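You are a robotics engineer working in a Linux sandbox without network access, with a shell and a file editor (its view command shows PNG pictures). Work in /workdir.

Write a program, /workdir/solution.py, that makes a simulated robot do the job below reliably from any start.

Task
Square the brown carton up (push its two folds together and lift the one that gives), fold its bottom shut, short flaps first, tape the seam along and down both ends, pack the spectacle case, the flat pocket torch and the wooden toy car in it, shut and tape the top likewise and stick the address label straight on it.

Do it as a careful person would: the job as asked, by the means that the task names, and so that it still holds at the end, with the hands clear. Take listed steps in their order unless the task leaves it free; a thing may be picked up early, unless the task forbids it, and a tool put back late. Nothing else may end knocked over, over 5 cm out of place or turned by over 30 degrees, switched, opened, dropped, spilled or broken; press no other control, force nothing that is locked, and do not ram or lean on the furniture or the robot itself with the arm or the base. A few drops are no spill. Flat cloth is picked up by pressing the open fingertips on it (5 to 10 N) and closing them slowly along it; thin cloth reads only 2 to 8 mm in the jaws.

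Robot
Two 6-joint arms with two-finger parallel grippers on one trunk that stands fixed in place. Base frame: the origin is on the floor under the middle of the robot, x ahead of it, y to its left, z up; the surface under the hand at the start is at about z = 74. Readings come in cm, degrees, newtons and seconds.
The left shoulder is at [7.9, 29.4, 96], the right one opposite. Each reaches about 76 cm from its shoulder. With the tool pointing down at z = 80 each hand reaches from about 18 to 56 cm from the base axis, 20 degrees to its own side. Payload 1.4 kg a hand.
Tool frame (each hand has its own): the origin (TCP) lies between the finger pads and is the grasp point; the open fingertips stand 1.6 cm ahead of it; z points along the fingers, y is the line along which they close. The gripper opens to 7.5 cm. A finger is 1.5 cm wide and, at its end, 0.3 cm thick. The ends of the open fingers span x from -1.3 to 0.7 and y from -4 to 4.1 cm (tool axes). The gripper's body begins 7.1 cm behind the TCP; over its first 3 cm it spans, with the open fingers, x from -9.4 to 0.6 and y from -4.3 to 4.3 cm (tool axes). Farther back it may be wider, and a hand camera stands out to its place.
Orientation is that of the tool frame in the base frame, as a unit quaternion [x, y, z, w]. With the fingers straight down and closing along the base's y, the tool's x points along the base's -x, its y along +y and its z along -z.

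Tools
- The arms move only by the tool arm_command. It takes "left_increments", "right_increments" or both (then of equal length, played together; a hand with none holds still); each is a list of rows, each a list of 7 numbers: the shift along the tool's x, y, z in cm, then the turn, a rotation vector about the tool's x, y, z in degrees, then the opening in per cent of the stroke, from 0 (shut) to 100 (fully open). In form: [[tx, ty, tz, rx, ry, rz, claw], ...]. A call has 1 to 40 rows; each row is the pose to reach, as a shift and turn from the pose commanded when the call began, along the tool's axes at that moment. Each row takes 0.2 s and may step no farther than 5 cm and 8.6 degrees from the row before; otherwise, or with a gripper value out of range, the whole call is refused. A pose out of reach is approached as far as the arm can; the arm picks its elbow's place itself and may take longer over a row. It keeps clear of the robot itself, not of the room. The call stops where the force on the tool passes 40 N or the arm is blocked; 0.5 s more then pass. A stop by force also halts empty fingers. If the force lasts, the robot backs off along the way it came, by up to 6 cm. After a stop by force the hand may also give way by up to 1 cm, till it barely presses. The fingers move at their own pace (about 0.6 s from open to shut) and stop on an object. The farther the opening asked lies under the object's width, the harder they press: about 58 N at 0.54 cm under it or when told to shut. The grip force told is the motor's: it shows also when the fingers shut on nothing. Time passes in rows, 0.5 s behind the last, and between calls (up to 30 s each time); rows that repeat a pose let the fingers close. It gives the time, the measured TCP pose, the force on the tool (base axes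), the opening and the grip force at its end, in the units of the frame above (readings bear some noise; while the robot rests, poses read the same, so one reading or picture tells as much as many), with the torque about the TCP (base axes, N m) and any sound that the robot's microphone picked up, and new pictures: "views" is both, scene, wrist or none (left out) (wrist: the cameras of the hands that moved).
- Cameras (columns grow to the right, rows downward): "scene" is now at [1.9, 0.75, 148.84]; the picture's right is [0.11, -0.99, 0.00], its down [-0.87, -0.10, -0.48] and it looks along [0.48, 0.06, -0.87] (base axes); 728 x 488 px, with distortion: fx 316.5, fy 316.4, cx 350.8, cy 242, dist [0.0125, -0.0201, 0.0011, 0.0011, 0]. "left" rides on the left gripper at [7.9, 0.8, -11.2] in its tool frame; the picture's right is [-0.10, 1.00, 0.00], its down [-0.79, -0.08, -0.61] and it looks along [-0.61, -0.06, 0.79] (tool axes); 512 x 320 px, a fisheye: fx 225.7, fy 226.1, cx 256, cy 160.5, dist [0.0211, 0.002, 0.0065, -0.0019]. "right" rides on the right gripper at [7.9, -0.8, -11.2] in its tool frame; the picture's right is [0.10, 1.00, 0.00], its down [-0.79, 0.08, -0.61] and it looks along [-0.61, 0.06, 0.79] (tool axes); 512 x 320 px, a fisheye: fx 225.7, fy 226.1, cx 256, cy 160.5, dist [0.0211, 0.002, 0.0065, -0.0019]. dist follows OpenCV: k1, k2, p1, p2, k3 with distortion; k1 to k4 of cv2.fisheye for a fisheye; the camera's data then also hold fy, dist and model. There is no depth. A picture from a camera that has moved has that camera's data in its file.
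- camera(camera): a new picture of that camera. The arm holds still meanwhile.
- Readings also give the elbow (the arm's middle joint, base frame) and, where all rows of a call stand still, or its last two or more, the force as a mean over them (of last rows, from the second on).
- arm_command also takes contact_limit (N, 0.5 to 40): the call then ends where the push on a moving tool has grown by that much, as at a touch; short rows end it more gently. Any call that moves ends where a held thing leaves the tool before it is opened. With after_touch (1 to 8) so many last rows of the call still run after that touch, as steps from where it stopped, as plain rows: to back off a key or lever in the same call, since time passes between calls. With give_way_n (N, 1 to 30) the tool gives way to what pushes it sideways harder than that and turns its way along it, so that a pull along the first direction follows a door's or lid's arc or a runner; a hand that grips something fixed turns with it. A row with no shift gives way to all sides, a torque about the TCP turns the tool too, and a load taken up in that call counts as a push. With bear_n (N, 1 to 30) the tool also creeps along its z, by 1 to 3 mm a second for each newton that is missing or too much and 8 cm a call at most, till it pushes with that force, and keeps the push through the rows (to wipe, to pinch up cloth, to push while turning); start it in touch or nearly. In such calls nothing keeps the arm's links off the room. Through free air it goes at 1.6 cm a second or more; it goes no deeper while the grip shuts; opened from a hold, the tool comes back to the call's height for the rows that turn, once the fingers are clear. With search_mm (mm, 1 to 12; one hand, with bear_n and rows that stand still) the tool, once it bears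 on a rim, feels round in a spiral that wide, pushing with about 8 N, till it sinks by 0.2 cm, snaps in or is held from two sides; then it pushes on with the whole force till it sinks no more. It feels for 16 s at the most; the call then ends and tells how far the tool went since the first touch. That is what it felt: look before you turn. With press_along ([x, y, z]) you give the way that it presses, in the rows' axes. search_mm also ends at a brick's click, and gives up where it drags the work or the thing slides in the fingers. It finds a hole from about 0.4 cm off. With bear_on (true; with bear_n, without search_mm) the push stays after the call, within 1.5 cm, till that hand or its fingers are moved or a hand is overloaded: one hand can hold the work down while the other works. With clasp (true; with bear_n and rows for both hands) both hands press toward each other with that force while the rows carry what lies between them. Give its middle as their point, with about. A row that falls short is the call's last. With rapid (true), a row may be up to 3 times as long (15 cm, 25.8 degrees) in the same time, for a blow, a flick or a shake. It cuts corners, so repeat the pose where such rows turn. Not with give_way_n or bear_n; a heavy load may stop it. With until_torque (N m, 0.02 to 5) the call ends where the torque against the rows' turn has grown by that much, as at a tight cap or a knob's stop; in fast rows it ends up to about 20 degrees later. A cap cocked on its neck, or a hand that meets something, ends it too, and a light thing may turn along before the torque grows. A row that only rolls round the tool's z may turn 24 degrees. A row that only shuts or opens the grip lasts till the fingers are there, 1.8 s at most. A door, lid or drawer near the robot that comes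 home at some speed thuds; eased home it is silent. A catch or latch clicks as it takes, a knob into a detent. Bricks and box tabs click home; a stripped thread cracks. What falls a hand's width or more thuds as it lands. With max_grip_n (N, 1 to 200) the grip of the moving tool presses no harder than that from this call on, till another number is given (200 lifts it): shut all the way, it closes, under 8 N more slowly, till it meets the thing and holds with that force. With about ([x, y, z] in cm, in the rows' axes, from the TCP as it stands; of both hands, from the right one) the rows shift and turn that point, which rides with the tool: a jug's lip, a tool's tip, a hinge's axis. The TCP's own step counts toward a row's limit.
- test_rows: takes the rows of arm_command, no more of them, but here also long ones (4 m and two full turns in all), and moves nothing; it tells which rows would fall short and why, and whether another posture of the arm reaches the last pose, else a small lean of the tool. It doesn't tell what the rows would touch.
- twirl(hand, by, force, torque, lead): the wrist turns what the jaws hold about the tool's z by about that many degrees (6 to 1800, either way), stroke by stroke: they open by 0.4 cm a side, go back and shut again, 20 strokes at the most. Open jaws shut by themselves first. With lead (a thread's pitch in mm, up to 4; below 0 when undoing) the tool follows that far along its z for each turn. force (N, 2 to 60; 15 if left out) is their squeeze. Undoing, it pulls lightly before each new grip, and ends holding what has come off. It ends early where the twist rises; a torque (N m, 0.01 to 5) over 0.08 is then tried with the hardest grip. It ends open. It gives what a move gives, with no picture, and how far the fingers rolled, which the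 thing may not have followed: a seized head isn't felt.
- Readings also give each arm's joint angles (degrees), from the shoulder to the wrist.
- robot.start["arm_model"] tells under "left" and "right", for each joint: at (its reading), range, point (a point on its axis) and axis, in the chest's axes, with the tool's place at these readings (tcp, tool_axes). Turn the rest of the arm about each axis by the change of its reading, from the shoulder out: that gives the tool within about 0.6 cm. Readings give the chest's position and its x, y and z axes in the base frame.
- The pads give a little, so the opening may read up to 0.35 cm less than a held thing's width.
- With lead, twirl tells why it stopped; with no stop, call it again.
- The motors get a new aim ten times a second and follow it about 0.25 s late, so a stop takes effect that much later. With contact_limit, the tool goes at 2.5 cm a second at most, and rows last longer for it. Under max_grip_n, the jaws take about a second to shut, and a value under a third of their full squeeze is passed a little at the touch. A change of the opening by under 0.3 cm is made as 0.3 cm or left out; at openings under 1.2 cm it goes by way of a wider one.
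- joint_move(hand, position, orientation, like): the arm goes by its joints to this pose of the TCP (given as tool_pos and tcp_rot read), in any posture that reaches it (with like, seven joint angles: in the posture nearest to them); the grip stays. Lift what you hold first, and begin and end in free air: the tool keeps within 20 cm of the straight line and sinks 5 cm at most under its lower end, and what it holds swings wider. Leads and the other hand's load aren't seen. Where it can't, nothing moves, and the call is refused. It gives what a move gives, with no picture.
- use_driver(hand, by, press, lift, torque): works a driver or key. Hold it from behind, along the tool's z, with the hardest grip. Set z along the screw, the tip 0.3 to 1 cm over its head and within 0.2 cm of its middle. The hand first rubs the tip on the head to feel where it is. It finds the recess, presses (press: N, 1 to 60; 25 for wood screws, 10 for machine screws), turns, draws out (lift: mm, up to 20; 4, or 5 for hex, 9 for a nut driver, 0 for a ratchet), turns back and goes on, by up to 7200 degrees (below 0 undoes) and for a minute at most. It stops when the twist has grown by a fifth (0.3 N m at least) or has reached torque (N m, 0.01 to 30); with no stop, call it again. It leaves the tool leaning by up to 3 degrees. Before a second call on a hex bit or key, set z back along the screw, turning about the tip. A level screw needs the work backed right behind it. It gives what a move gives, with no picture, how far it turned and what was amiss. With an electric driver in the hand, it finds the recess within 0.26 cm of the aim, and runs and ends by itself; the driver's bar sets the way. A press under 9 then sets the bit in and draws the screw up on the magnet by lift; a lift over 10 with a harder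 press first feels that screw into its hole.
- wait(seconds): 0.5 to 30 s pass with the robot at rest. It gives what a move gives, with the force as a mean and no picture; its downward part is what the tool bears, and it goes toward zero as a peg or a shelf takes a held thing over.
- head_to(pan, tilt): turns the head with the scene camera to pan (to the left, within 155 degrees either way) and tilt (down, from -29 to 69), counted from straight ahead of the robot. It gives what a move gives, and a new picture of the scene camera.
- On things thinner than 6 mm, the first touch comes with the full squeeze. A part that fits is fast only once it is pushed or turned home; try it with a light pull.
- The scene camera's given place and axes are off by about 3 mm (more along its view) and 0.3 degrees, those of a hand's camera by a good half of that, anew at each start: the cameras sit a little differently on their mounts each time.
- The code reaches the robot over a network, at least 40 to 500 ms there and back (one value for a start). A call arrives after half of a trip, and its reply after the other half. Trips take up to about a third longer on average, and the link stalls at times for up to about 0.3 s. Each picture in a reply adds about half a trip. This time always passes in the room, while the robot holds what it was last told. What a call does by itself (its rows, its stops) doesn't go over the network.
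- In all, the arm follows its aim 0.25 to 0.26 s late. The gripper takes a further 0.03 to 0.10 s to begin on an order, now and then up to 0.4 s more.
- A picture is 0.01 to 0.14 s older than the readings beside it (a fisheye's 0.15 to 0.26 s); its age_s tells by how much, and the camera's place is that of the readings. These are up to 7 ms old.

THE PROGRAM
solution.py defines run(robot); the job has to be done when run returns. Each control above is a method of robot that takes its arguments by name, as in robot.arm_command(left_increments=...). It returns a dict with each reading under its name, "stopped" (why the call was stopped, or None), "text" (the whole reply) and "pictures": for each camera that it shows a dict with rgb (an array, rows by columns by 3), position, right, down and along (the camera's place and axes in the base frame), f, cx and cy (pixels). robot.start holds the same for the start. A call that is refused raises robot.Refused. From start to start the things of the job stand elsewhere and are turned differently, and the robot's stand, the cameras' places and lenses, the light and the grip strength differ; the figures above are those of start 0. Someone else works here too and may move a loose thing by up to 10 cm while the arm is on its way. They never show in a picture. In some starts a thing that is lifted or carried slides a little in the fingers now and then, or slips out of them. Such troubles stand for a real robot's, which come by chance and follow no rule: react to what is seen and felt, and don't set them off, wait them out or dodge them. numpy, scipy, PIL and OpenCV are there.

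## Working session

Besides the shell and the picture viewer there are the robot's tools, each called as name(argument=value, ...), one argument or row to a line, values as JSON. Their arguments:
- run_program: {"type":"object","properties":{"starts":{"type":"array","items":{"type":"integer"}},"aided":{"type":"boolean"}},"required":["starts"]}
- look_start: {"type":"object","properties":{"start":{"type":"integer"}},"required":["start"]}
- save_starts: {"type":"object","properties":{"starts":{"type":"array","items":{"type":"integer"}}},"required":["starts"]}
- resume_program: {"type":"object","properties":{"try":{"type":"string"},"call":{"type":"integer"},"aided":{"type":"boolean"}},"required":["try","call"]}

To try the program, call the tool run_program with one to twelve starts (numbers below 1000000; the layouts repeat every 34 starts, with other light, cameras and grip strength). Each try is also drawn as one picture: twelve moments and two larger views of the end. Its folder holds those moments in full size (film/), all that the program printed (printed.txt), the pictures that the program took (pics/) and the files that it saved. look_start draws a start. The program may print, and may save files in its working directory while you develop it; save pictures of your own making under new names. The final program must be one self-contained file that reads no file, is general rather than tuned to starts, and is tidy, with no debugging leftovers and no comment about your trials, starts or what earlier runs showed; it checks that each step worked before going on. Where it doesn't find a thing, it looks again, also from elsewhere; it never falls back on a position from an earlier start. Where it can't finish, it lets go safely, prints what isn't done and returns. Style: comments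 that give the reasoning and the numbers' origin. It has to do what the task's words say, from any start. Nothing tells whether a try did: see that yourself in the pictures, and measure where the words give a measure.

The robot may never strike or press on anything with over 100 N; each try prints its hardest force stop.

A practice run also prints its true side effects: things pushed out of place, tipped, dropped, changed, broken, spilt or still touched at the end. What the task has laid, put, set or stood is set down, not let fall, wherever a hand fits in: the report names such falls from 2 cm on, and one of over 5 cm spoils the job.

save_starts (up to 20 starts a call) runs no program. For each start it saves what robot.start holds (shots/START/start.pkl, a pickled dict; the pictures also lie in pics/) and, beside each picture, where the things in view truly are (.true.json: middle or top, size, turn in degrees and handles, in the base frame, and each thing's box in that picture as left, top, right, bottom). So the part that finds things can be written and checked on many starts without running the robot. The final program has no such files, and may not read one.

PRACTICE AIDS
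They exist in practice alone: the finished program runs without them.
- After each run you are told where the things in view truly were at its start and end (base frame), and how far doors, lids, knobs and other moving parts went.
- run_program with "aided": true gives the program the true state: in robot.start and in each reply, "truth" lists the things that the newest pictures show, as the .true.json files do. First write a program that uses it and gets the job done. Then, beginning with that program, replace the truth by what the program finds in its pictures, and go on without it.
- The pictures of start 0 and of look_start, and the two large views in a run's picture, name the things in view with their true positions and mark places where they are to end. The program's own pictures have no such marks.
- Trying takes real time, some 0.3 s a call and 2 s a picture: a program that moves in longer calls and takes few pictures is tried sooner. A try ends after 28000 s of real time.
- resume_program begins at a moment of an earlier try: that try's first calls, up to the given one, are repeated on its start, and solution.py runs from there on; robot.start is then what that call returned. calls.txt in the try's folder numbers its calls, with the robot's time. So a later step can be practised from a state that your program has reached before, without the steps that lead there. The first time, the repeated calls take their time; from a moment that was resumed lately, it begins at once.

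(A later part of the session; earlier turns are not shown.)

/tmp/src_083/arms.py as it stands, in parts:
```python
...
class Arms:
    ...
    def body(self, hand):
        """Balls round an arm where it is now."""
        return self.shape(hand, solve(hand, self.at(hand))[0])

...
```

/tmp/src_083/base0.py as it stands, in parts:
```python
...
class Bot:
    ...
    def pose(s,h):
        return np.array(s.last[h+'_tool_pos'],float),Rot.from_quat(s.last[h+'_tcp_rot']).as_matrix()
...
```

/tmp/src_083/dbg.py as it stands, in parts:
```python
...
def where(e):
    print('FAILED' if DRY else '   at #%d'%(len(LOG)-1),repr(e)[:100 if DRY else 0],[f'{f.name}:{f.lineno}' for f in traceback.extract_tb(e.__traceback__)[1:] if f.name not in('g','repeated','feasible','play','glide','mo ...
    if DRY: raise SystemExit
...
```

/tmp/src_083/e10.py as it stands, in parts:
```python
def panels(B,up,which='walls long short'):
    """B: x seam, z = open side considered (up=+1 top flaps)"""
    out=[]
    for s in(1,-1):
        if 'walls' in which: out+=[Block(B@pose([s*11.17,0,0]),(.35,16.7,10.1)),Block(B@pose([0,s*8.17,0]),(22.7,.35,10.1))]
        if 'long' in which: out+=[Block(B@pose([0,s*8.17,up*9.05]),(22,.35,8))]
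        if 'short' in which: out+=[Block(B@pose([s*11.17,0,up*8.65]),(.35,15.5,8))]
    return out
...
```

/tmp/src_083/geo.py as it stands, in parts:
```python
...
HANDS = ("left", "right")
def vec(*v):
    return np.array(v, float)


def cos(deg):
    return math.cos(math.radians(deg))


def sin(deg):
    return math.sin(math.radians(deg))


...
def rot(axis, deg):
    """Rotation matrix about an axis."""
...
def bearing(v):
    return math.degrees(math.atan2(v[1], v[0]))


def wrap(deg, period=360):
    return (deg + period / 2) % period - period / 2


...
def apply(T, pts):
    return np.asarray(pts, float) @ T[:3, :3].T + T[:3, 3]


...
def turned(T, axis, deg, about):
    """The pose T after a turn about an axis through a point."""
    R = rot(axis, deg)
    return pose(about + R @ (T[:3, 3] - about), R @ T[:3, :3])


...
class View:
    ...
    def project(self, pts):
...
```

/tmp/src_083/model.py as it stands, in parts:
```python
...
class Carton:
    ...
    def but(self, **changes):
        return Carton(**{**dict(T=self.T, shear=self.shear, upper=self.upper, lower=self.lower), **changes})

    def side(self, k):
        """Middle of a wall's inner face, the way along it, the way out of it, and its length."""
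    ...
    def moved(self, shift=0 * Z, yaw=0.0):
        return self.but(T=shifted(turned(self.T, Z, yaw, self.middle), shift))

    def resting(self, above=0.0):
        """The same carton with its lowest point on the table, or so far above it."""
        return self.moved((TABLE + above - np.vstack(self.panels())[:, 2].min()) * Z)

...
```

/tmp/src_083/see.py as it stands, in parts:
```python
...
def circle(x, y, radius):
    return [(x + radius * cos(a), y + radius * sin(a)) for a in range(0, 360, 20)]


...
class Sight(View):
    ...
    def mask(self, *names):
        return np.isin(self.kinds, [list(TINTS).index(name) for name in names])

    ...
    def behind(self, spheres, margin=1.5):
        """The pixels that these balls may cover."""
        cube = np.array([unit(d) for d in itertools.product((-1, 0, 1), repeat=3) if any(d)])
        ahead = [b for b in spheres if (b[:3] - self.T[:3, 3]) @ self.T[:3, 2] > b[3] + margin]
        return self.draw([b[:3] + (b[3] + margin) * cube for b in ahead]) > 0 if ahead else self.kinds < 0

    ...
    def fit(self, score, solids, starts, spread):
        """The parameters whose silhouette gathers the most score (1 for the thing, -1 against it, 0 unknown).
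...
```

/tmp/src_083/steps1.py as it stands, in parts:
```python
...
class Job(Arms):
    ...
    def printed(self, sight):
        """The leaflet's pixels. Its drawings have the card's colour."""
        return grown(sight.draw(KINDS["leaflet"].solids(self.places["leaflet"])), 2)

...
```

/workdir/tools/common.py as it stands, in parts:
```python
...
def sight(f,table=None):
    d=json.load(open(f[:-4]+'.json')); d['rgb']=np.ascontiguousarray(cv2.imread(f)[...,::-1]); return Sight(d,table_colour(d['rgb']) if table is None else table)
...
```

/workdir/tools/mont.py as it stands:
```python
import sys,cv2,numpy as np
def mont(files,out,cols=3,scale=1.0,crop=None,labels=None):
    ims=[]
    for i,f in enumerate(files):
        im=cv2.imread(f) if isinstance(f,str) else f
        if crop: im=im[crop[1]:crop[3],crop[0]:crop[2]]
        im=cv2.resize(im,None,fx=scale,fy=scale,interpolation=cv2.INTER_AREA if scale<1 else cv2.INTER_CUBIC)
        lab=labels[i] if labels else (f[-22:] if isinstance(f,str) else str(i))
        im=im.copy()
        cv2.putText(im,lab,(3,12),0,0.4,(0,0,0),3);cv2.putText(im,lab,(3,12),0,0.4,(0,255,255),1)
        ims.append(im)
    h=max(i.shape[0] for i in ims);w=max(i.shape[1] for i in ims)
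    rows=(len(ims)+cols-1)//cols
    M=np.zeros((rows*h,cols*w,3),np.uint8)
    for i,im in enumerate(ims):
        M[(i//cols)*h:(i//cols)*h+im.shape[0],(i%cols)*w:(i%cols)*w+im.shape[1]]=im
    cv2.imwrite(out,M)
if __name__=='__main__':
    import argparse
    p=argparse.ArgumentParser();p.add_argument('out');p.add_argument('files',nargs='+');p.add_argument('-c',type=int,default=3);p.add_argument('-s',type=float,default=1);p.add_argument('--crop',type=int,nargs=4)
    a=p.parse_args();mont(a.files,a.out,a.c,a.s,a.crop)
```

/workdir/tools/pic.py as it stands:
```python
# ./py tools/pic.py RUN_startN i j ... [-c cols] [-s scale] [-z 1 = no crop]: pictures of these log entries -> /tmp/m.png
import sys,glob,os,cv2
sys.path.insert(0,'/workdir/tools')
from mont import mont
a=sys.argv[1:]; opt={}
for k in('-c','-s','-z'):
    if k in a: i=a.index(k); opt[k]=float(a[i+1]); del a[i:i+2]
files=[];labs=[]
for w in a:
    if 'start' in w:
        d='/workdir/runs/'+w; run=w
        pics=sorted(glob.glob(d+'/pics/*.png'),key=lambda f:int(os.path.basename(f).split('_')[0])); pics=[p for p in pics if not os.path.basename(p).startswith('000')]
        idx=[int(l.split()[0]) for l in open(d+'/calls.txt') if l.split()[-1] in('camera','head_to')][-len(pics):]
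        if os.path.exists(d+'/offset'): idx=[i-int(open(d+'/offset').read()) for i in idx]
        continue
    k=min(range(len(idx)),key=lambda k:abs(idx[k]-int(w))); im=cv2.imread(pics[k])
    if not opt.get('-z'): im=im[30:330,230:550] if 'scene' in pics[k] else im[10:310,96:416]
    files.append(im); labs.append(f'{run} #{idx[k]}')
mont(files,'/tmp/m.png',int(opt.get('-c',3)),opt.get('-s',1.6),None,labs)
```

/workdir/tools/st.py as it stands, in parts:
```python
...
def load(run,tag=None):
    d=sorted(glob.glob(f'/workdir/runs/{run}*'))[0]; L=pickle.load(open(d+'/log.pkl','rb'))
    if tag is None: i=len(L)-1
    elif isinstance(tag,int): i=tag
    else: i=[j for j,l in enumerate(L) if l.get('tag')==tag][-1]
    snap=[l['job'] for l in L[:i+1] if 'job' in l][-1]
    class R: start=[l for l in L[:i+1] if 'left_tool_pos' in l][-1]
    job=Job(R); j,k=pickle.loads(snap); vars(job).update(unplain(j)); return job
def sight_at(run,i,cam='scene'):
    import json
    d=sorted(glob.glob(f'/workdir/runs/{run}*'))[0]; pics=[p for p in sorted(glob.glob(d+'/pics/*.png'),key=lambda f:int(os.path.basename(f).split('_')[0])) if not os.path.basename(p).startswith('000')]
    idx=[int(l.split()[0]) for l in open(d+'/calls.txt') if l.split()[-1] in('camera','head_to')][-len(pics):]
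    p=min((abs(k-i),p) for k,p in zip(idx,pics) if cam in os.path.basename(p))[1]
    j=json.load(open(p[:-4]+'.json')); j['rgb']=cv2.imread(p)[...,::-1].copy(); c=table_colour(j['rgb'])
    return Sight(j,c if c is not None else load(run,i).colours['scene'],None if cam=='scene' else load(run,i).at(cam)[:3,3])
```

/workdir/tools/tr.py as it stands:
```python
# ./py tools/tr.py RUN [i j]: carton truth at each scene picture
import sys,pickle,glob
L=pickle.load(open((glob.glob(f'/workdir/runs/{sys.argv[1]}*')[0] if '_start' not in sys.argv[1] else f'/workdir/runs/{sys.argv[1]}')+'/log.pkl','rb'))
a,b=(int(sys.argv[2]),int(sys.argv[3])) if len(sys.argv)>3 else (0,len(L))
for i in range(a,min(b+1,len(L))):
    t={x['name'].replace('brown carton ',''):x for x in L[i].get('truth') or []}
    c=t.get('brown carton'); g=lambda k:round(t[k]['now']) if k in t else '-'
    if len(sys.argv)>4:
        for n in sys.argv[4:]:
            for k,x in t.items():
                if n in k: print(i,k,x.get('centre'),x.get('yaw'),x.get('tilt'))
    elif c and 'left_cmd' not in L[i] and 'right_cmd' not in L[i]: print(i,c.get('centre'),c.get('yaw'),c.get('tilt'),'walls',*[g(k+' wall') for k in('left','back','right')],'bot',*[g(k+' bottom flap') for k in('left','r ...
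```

```bash
cd /workdir; sed -n 28,60p src/dbg.py | cut -c1-220; cat > /tmp/t2.py <<'E'
exec(open('/workdir/tools/st.py').read())
import sys
def fit2(self,sight,guess,shear,around,tilt):
    def model(x,y,yaw,more=0,t=0):
        c=guess.but(shear=guess.shear+more); c=c.but(T=turned(c.T,c.seam,t,c.middle))
        return c.moved(vec(x,y,0),yaw).resting()
    hidden = sight.behind(np.vstack([self.body(hand) for hand in HANDS]), 0.7) & ~sight.mask("table")
    card = sight.mask("card", "tape")
    hidden |= sight.mask("red", "blue", "lime") | binary_fill_holes(card)
    score = np.where(card, ~self.printed(sight), -1.0 * ~hidden)
    starts=[(x,y,0,m,t)[:4+tilt] for x in (-1.5,0,1.5) for y in (-1.5,0,1.5) for m in np.linspace(-shear,shear,5) for t in ((0,-4) if tilt else (0,))]
    found,share,against=sight.fit(score,lambda *p:model(*p).panels(),starts,(2,2,8,10,5)[:4+tilt])
    return model(*found),found,against
for d in sorted(glob.glob('/workdir/runs/08[23]_start*')):
    run=d.split('/')[-1]; L=pickle.load(open(d+'/log.pkl','rb'))
    I=[i for i,l in enumerate(L) if l.get('tag')=='stand_up']
    if not I: continue
    i=I[0]; job=load(run,i); s=sight_at(run,i+1)
    t={x['name']:x for x in L[i+1]['truth']}
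    if 'brown carton' not in t: continue
    tc=t['brown carton']; g=job.carton.but(shear=job.carton.shear+10); out=''
    for tilt in (0,1):
        c,f,ag=fit2(job,s,g,20,1.5,tilt)
        p=c.side(3)[0]
        out+=' | front err %s yaw %d sh %d t %.0f ag %.3f'%((p-tc['centre']).round(1),wrap(bearing(c.seam)-tc['yaw']),c.shear,-f[4] if tilt else 0,ag)
    print(run[4:],'tilt',tc['tilt']-90,out,flush=True)
E
./py /tmp/t2.py
```

```text
def mark(tag):
    s=JOB[0]; LOG[-1]['job']=snapshot(s); LOG[-1]['known']=dict(TRUTH); LOG[-1]['tag']=tag
    print(f"== {tag} #{len(LOG)-1} t{s.now['t']:.0f} cpu{time.process_time():.0f}")
_play=Arms.play
def play(s,paths,**k):
    for h,p in paths.items():
        m=min(solve(h,T)[1] for T in p)
        if m<-1: print('  !! margin',len(LOG),h,round(m,1),solve(h,min(p,key=lambda T:solve(h,T)[1]))[0].round(),[f.name for f in traceback.extract_stack() if f.name not in('play','glide','move','jaws','follow','travel',
    try: _play(s,paths,**k)
    finally:
        r=s.now; LOG[-1]['job']=snapshot(s)
        notes=[l for l in r['text'].split('\n') if l and not any(l.startswith(w) for w in('t:','left_','right_','chest','head pan','left joints allow','right joints allow','stops so far','heard'))]
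        for h,p in paths.items():
            M=s.at(h); LOG[-1][h+'_cmd']=p[-1]
            if VERBOSE or r['stopped'] or notes: print(f"#{len(LOG)-1} t{r['t']:.0f} {h[0]}",M[:3,3].round(1),'e',(M[:3,3]-p[-1][:3,3]).round(1),round(gap(M,p[-1])[1]),'F',s.force(h).round(),'w',s.width(h),(r['stopped'] 
Arms.play=play
_init=Job.__init__
def init(s,robot):
    _init(s,robot); JOB[:]=[s]
    if RESUME:
        import base64,zlib
        R=pickle.loads(zlib.decompress(base64.b64decode(RESUME))); TRUTH.update(R['truth'])
        j,k=pickle.loads(R['job']); vars(s).update(unplain(j)); KEEP.update(unplain(k))
    LOG[-1].update(job=snapshot(s),known=dict(TRUTH))
Job.__init__=init
WHY={}
def why(s,hand,way,opening=None,skip=(),work=None,mates=None,**k):
    out=[]; held=len(s.load[hand])
    for i,(T,w) in enumerate(zip(way,np.broadcast_to(opening,len(way)))):
        q,m=solve(hand,T); j=np.minimum(q-Q_LO,Q_HI-q); out.append((m/5,i,'q%d=%d'%(j.argmin(),q[j.argmin()]) if j.min()<=m+1e-6 else 'reach'))
        b=s.shape(hand,q,w); rest=np.delete(b[held:],FINGER_ENDS,0); ids=np.delete(np.arange(len(b)-held),FINGER_ENDS)
        for n,ks in s.blocks.items():
            if n not in skip: out.append((room(b,ks),i,n))
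start64 tilt 1  | front err [ 0.6  0.6 -0.5] yaw -1 sh 56 t 0 ag 0.005 | front err [ 0.7  0.7 -0.2] yaw -1 sh 56 t 1 ag 0.007
start65 tilt 2  | front err [ 0.3  0.2 -0.8] yaw 0 sh 58 t 0 ag 0.005 | front err [ 0.4  0.4 -0.2] yaw 0 sh 58 t 2 ag 0.010
start66 tilt 4  | front err [ 0.   2.2 -1.2] yaw -9 sh 57 t 0 ag 0.038 | front err [-0.3  1.2 -0.2] yaw -4 sh 56 t 4 ag 0.018
start67 tilt 3  | front err [-0.9  2.1 -0.9] yaw -4 sh 48 t 0 ag 0.040 | front err [0.5 0.7 0.1] yaw -1 sh 51 t 4 ag 0.005
start68 tilt 0  | front err [ 0.3  0.6 -0.2] yaw -2 sh 56 t 0 ag 0.010 | front err [0.2 0.7 0. ] yaw -2 sh 56 t 1 ag 0.014
start70 tilt 2  | front err [ 0.1  2.  -0.7] yaw -7 sh 56 t 0 ag 0.029 | front err [ 0.4  0.9 -0. ] yaw -2 sh 57 t 3 ag 0.012
start71 tilt 5  | front err [-0.1  3.  -1.5] yaw -12 sh 58 t 0 ag 0.040 | front err [-0.2  1.6 -0.3] yaw -4 sh 58 t 5 ag 0.011
start74 tilt 1  | front err [ 0.3  0.9 -0.5] yaw 0 sh 56 t 0 ag 0.015 | front err [0.2 1.3 0.3] yaw -2 sh 56 t 3 ag 0.021
start75 tilt 1  | front err [ 0.4  0.4 -0.5] yaw -1 sh 59 t 0 ag 0.005 | front err [ 0.4  0.6 -0.2] yaw -1 sh 59 t 1 ag 0.008
start77 tilt 0  | front err [ 0.7 -0.3 -0.2] yaw 0 sh 47 t 0 ag 0.006 | front err [ 0.7 -0.4 -0.2] yaw 0 sh 47 t 0 ag 0.006
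start80 tilt 1  | front err [ 0.3  0.6 -0.9] yaw -1 sh 54 t 0 ag 0.005 | front err [ 0.6  1.1 -0.1] yaw -1 sh 51 t 4 ag 0.013
start90 tilt 1  | front err [ 1.2 -0.1 -0.5] yaw 0 sh 65 t 0 ag 0.001 | front err [ 1.2 -0.1 -0.2] yaw 0 sh 65 t 1 ag 0.003
start100 tilt 4  | front err [-0.1 -0.2 -1.2] yaw 0 sh 59 t 0 ag 0.014 | front err [-0.2  0.9 -0. ] yaw -3 sh 58 t 5 ag 0.016
start102 tilt 0  | front err [ 0.1  0.3 -0.2] yaw -1 sh 60 t 0 ag 0.013 | front err [ 0.   0.4 -0.1] yaw -1 sh 60 t 0 ag 0.014
start104 tilt 2  | front err [ 0.6  1.3 -0.7] yaw -5 sh 54 t 0 ag 0.024 | front err [ 1.   0.4 -0.1] yaw -1 sh 55 t 2 ag 0.007
start105 tilt 2  | front err [ 0.5 -0.1 -0.7] yaw 0 sh 60 t 0 ag 0.007 | front err [ 0.6  0.1 -0.1] yaw 0 sh 60 t 2 ag 0.011
start108 tilt 3  | front err [ 0.9  0.6 -0.8] yaw -1 sh 59 t 0 ag 0.022 | front err [1.2 0.2 0.1] yaw 0 sh 60 t 4 ag 0.010
start110 tilt 6  | front err [-1.5  2.  -1.5] yaw -6 sh 51 t 0 ag 0.053 | front err [-0.5  0.7 -0.1] yaw -2 sh 53 t 6 ag 0.016
start111 tilt 5  | front err [-0.6  1.3 -1. ] yaw 0 sh 45 t 0 ag 0.031 | front err [0.4 0.3 0.2] yaw 0 sh 44 t 6 ag 0.013
start113 tilt 1  | front err [ 0.1  0.5 -0.5] yaw 0 sh 57 t 0 ag 0.006 | front err [ 0.2  0.7 -0. ] yaw -1 sh 57 t 2 ag 0.009
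start114 tilt 4  | front err [-0.4  1.4 -1.5] yaw -1 sh 50 t 0 ag 0.015 | front err [ 0.6  0.4 -0.6] yaw 0 sh 50 t 4 ag 0.004
start115 tilt 1  | front err [ 0.7  0.2 -0.5] yaw 0 sh 56 t 0 ag 0.017 | front err [1.  0.1 0.1] yaw 0 sh 57 t 2 ag 0.012
start116 tilt 2  | front err [ 0.5 -0.1 -0.5] yaw 1 sh 53 t 0 ag 0.010 | front err [0.7 0.  0.2] yaw 0 sh 53 t 3 ag 0.005
start124 tilt 0  | front err [ 0.8  0.8 -0.4] yaw -1 sh 64 t 0 ag 0.005 | front err [ 0.8  0.9 -0.3] yaw -1 sh 63 t -0 ag 0.004
```

```bash
cd /workdir; ls runs/083_start100/film | head -20; grep -h -A12 "take_label" runs/08[123]_start*/printed.txt | grep -E "label -?[0-9]" | head -0; cat > tools/labels.py <<'E'
# grip depth on the label: true middle against the read finger ends, at the pinch
import sys,pickle,glob,numpy as np
from scipy.spatial.transform import Rotation as R
for run in sys.argv[1:]:
  for d in sorted(glob.glob(f'/workdir/runs/{run}_start*')):
    try: L=pickle.load(open(d+'/log.pkl','rb'))
    except Exception: continue
    lab=[x for x in L[0]['truth'] if x['name']=='address label']
    for i,l in enumerate(L):
        if l.get('tag')=='take_label' and lab:
            m=L[i-1]; r=R.from_quat(m['left_tcp_rot']); tip=np.array(m['left_tool_pos'])+r.apply([-.3,0,1.6]); a=np.radians(lab[0]['yaw']+90)
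            v=tip-lab[0]['centre']; z=r.apply([0,0,1])
            after=[x for x in l['truth'] if x['name']=='address label']
            print(d.split('/')[-1],'x %.0f'%lab[0]['centre'][0],'along %.1f aside %.1f up %.1f'%(v[0]*np.cos(a)+v[1]*np.sin(a),-v[0]*np.sin(a)+v[1]*np.cos(a),v[2]),'slant %d pitch %d flip %d'%(np.degrees(np.arctan2(z[1],z[0])-a),-np.degrees(np.arcsin(z[2])),np.sign(r.apply([0,1,0])[2])),'w',[L[k]['left_grip_width'] for k in range(i-5,i) if 'left_grip_width' in L[k]],'then yaw',after and after[0]['yaw']-lab[0]['yaw'],'tilt',after and after[0]['tilt'])
E
./py tools/labels.py 079 080 081 082 083; ./py tools/pic.py 083_start100 787 805 -c 2 -s 1 -z 1
```

```text
00_0s.png
01_741s.png
02_1266s.png
03_1501s.png
04_1677s.png
05_1777s.png
06_1877s.png
07_1902s.png
08_2016s.png
09_2110s.png
10_2202s.png
11_2233s.png
080_start1 x 66 along -3.3 aside 0.4 up 1.1 slant -16 pitch 27 flip 1 w [4.0, 4.0, 4.0, 0.02] then yaw -1.0 tilt 39
080_start10 x 69 along -4.5 aside -0.1 up 1.0 slant 0 pitch 8 flip 1 w [4.0, 4.0, 4.0, 0.04] then yaw 0.0 tilt 26
080_start16 x 76 along -4.8 aside -0.3 up 1.6 slant -31 pitch 14 flip 1 w [4.02, 4.02, 4.02, 0.0] then yaw 0.0 tilt 36
080_start17 x 54 along -5.4 aside -0.2 up 0.5 slant 0 pitch 9 flip -1 w [4.0, 4.0, 4.0, 0.0] then yaw -1.0 tilt 25
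080_start18 x 74 along -3.8 aside 0.9 up 0.6 slant 0 pitch 0 flip -1 w [4.0, 4.0, 4.0, 0.04] then yaw 0.0 tilt 17
080_start19 x 64 along -5.2 aside -0.3 up 0.5 slant 0 pitch 19 flip 1 w [4.0, 4.0, 4.0, 0.0] then yaw 0.0 tilt 0
080_start19 x 64 along -4.4 aside -0.4 up 0.5 slant 0 pitch 19 flip 1 w [4.0, 4.0, 4.0, 0.01] then yaw 0.0 tilt 34
080_start4 x 58 along -4.2 aside -0.2 up 1.7 slant 0 pitch 16 flip 1 w [4.0, 4.0, 4.0, 0.03] then yaw -1.0 tilt 36
081_start55 x 56 along -4.0 aside 0.6 up 1.6 slant 0 pitch 26 flip 1 w [4.0, 4.0, 4.0, 0.04] then yaw -2.0 tilt 39
081_start56 x 61 along -4.6 aside -0.9 up 1.8 slant -32 pitch 22 flip 1 w [0.96, 0.67, 0.99, 0.99, 0.06] then yaw 0.0 tilt 36
081_start57 x 64 along -4.3 aside 0.2 up 1.1 slant -14 pitch 7 flip 1 w [4.0, 4.0, 4.0, 0.03] then yaw 0.0 tilt 26
081_start58 x 72 along -4.6 aside 0.1 up 1.2 slant 0 pitch -2 flip 1 w [3.99, 0.32, 1.01, 1.01, 0.03] then yaw 0.0 tilt 19
081_start59 x 58 along -2.6 aside 2.7 up 1.4 slant -6 pitch 17 flip 1 w [3.99, 3.99, 3.99, 0.02] then yaw -7.0 tilt 35
081_start60 x 66 along -4.5 aside -0.6 up 1.6 slant -34 pitch 22 flip -1 w [4.0, 4.0, 4.0, 0.04] then yaw 2.0 tilt 39
081_start61 x 67 along -4.2 aside -0.1 up 0.6 slant -15 pitch 8 flip 1 w [4.0, 4.0, 4.0, 0.03] then yaw 0.0 tilt 25
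081_start62 x 52 along -3.9 aside 0.4 up 0.8 slant -16 pitch 27 flip 1 w [4.0, 4.0, 4.0, 0.03] then yaw -2.0 tilt 41
081_start63 x 63 along -4.5 aside 0.9 up 0.3 slant 0 pitch 9 flip -1 w [3.99, 3.99, 3.99, 0.03] then yaw 0.0 tilt 24
082_start64 x 56 along -3.8 aside 0.4 up 1.0 slant 0 pitch 9 flip 1 w [3.99, 3.99, 3.99, 0.03] then yaw 0.0 tilt 26
082_start65 x 53 along -3.9 aside -0.0 up 1.2 slant 0 pitch 27 flip 1 w [4.0, 4.0, 4.0, 0.0] then yaw 1.0 tilt 43
082_start67 x 58 along -5.3 aside 0.2 up 1.6 slant 0 pitch 7 flip 1 w [1.06, 0.36, 0.9, 0.92, 0.03] then yaw 0.0 tilt 27
082_start75 x 68 along -4.8 aside -0.1 up 1.2 slant -30 pitch -2 flip 1 w [4.0, 0.29, 0.99, 0.99, 0.03] then yaw -1.0 tilt 18
083_start100 x 75 along -4.4 aside 0.1 up 0.4 slant 0 pitch 0 flip -1 w [4.0, 4.0, 4.0, 0.0] then yaw 0.0 tilt 0
083_start100 x 75 along -3.4 aside 0.3 up 0.7 slant 0 pitch 0 flip -1 w [4.0, 4.0, 4.0, 0.0] then yaw -18.0 tilt 50
083_start102 x 56 along -4.3 aside -0.4 up 0.5 slant 0 pitch 18 flip 1 w [4.0, 4.0, 4.0, 0.02] then yaw -2.0 tilt 35
083_start104 x 52 along -4.6 aside 0.1 up 2.4 slant 0 pitch 13 flip -1 w [0.92, 0.5, 0.98, 0.98, 0.03] then yaw -1.0 tilt 23
083_start105 x 66 along -3.9 aside -0.2 up 0.3 slant 0 pitch 9 flip 1 w [3.99, 3.99, 3.99, 0.0] then yaw 0.0 tilt 24
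083_start108 x 59 along -3.3 aside 0.0 up 1.2 slant -34 pitch 23 flip -1 w [4.0, 4.0, 4.0, 0.03] then yaw 0.0 tilt 43
083_start113 x 72 along -4.3 aside 0.0 up 0.8 slant 0 pitch 0 flip -1 w [4.0, 4.0, 4.0, 0.01] then yaw 1.0 tilt 17
083_start115 x 66 along -4.1 aside -0.1 up 0.4 slant -15 pitch 9 flip 1 w [4.0, 4.0, 4.0, 0.0] then yaw 0.0 tilt 26
083_start124 x 61 along 5.4 aside 8.6 up 1.6 slant -69 pitch 6 flip -1 w [3.97, 3.97, 3.97, 0.03] then yaw -69.0 tilt 28
```

```bash
cd /workdir; ./py tools/tr.py 083_start124 842 856 "address label" feeder | awk '{k=$0; sub(/^[0-9]+ /,"",k); if(k!=p) print; p=k}' | head -12; ./py tools/pic.py 083_start124 828 832 846 850 -c 2 -s 1
```

```text
842 address label [60.5, -11.6, 81.8] -64.0 0
842 label feeder [63.0, -10.4, 77.7] -64.0 0
843 address label [60.2, -11.7, 81.8] -64.0 6
843 label feeder [63.0, -10.4, 77.7] -64.0 0
844 address label [60.1, -11.7, 81.5] -65.0 1
844 label feeder [63.0, -10.4, 77.7] -64.0 0
845 address label [64.3, -5.4, 81.4] -133.0 1
849 label feeder [63.0, -10.4, 77.7] -64.0 0
850 address label [64.3, -5.4, 81.4] -133.0 1
850 label feeder [63.0, -10.4, 77.7] -64.0 0
851 address label [64.3, -5.4, 81.4] -133.0 1
851 label feeder [63.0, -10.4, 77.7] -64.0 0
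```

View /tmp/m.png

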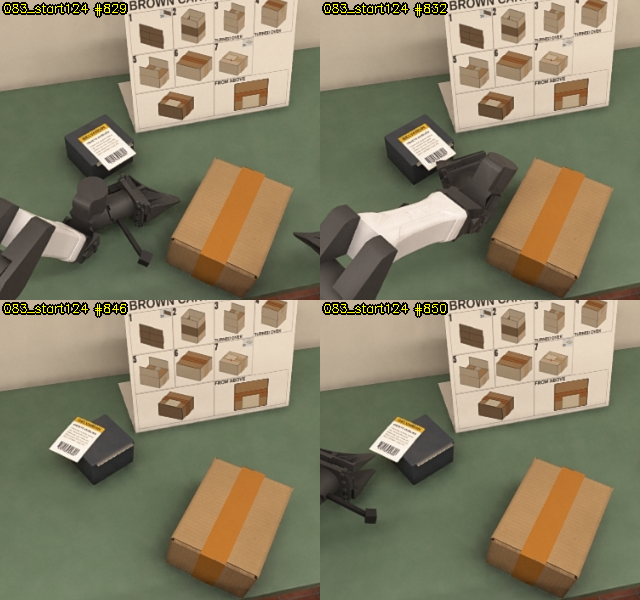

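```bash
cd /workdir; grep -h -A12 '"label feeder"' -r shots/0/pics/*scene*.true.json 2>/dev/null | tr -d ' \n' | cut -c1-400; echo; ls runs/083_start100/pics | tail -12; cat > /tmp/t3.py <<'E'
exec(open('/workdir/tools/st.py').read())
L=pickle.load(open('/workdir/runs/083_start124/log.pkl','rb'))
print([x for x in L[849]['truth'] if 'feeder' in x['name']])
s=sight_at('083_start124',846)
f=[x for x in L[849]['truth'] if 'feeder' in x['name']][0]
T=pose(vec(*f['centre']),rot(Z,f['yaw']+90))
c=s.project([T[:3,3]])[0]; x0,y0=int(c[0])-50,int(c[1])-45; Zm=8
im=cv2.resize((255*(s.rgb[y0:y0+90,x0:x0+100,::-1]/255.)**0.5).astype(np.uint8),None,fx=Zm,fy=Zm,interpolation=cv2.INTER_CUBIC)
for x,y,z in itertools.product((-5.9,-4.9,5.9),(-6,6),(-3.7,3.8)):
    p=(s.project([apply(T,[x,y,z])])[0]-(x0,y0)+.5)*Zm; cv2.circle(im,tuple(int(v) for v in p),3,(0,0,255) if x==-5.9 else (255,0,0),-1)
cv2.imwrite('/tmp/m.png',im)
E
./py /tmp/t3.py
```

```text
{"time_s":0.0,"things":[{"name":"browncarton","centre":[37.0,-12.0,74.2],"size":[22.0,10.1,0.4],"yaw":-90.0,"tilt":0,"foot_top_z":[74.0,74.3]},{"name":"spectaclecase","centre":[32.8,26.2,75.7],"size":[14.8,5.2,3.4],"yaw":-44.0,"tilt":0,"foot_top_z":[74.0,77.4],"box":[236,243,293,290]},{"name":"browncartoninside","top":[32.5,-12.0,82.3],"size":[20.8,14.8],"yaw":-90.0},{"name":"flatpockettorch","cen

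956_scene.json
956_scene.png
957_scene.json
957_scene.png
958_scene.json
958_scene.png
960_right.json
960_right.png
973_scene.json
973_scene.png
974_scene.json
974_scene.png
[{'name': 'label feeder', 'centre': [63.0, -10.4, 77.7], 'size': [12.0, 11.8, 7.5], 'yaw': -64.0, 'tilt': 0, 'foot_top_z': [74.0, 81.5]}]
```

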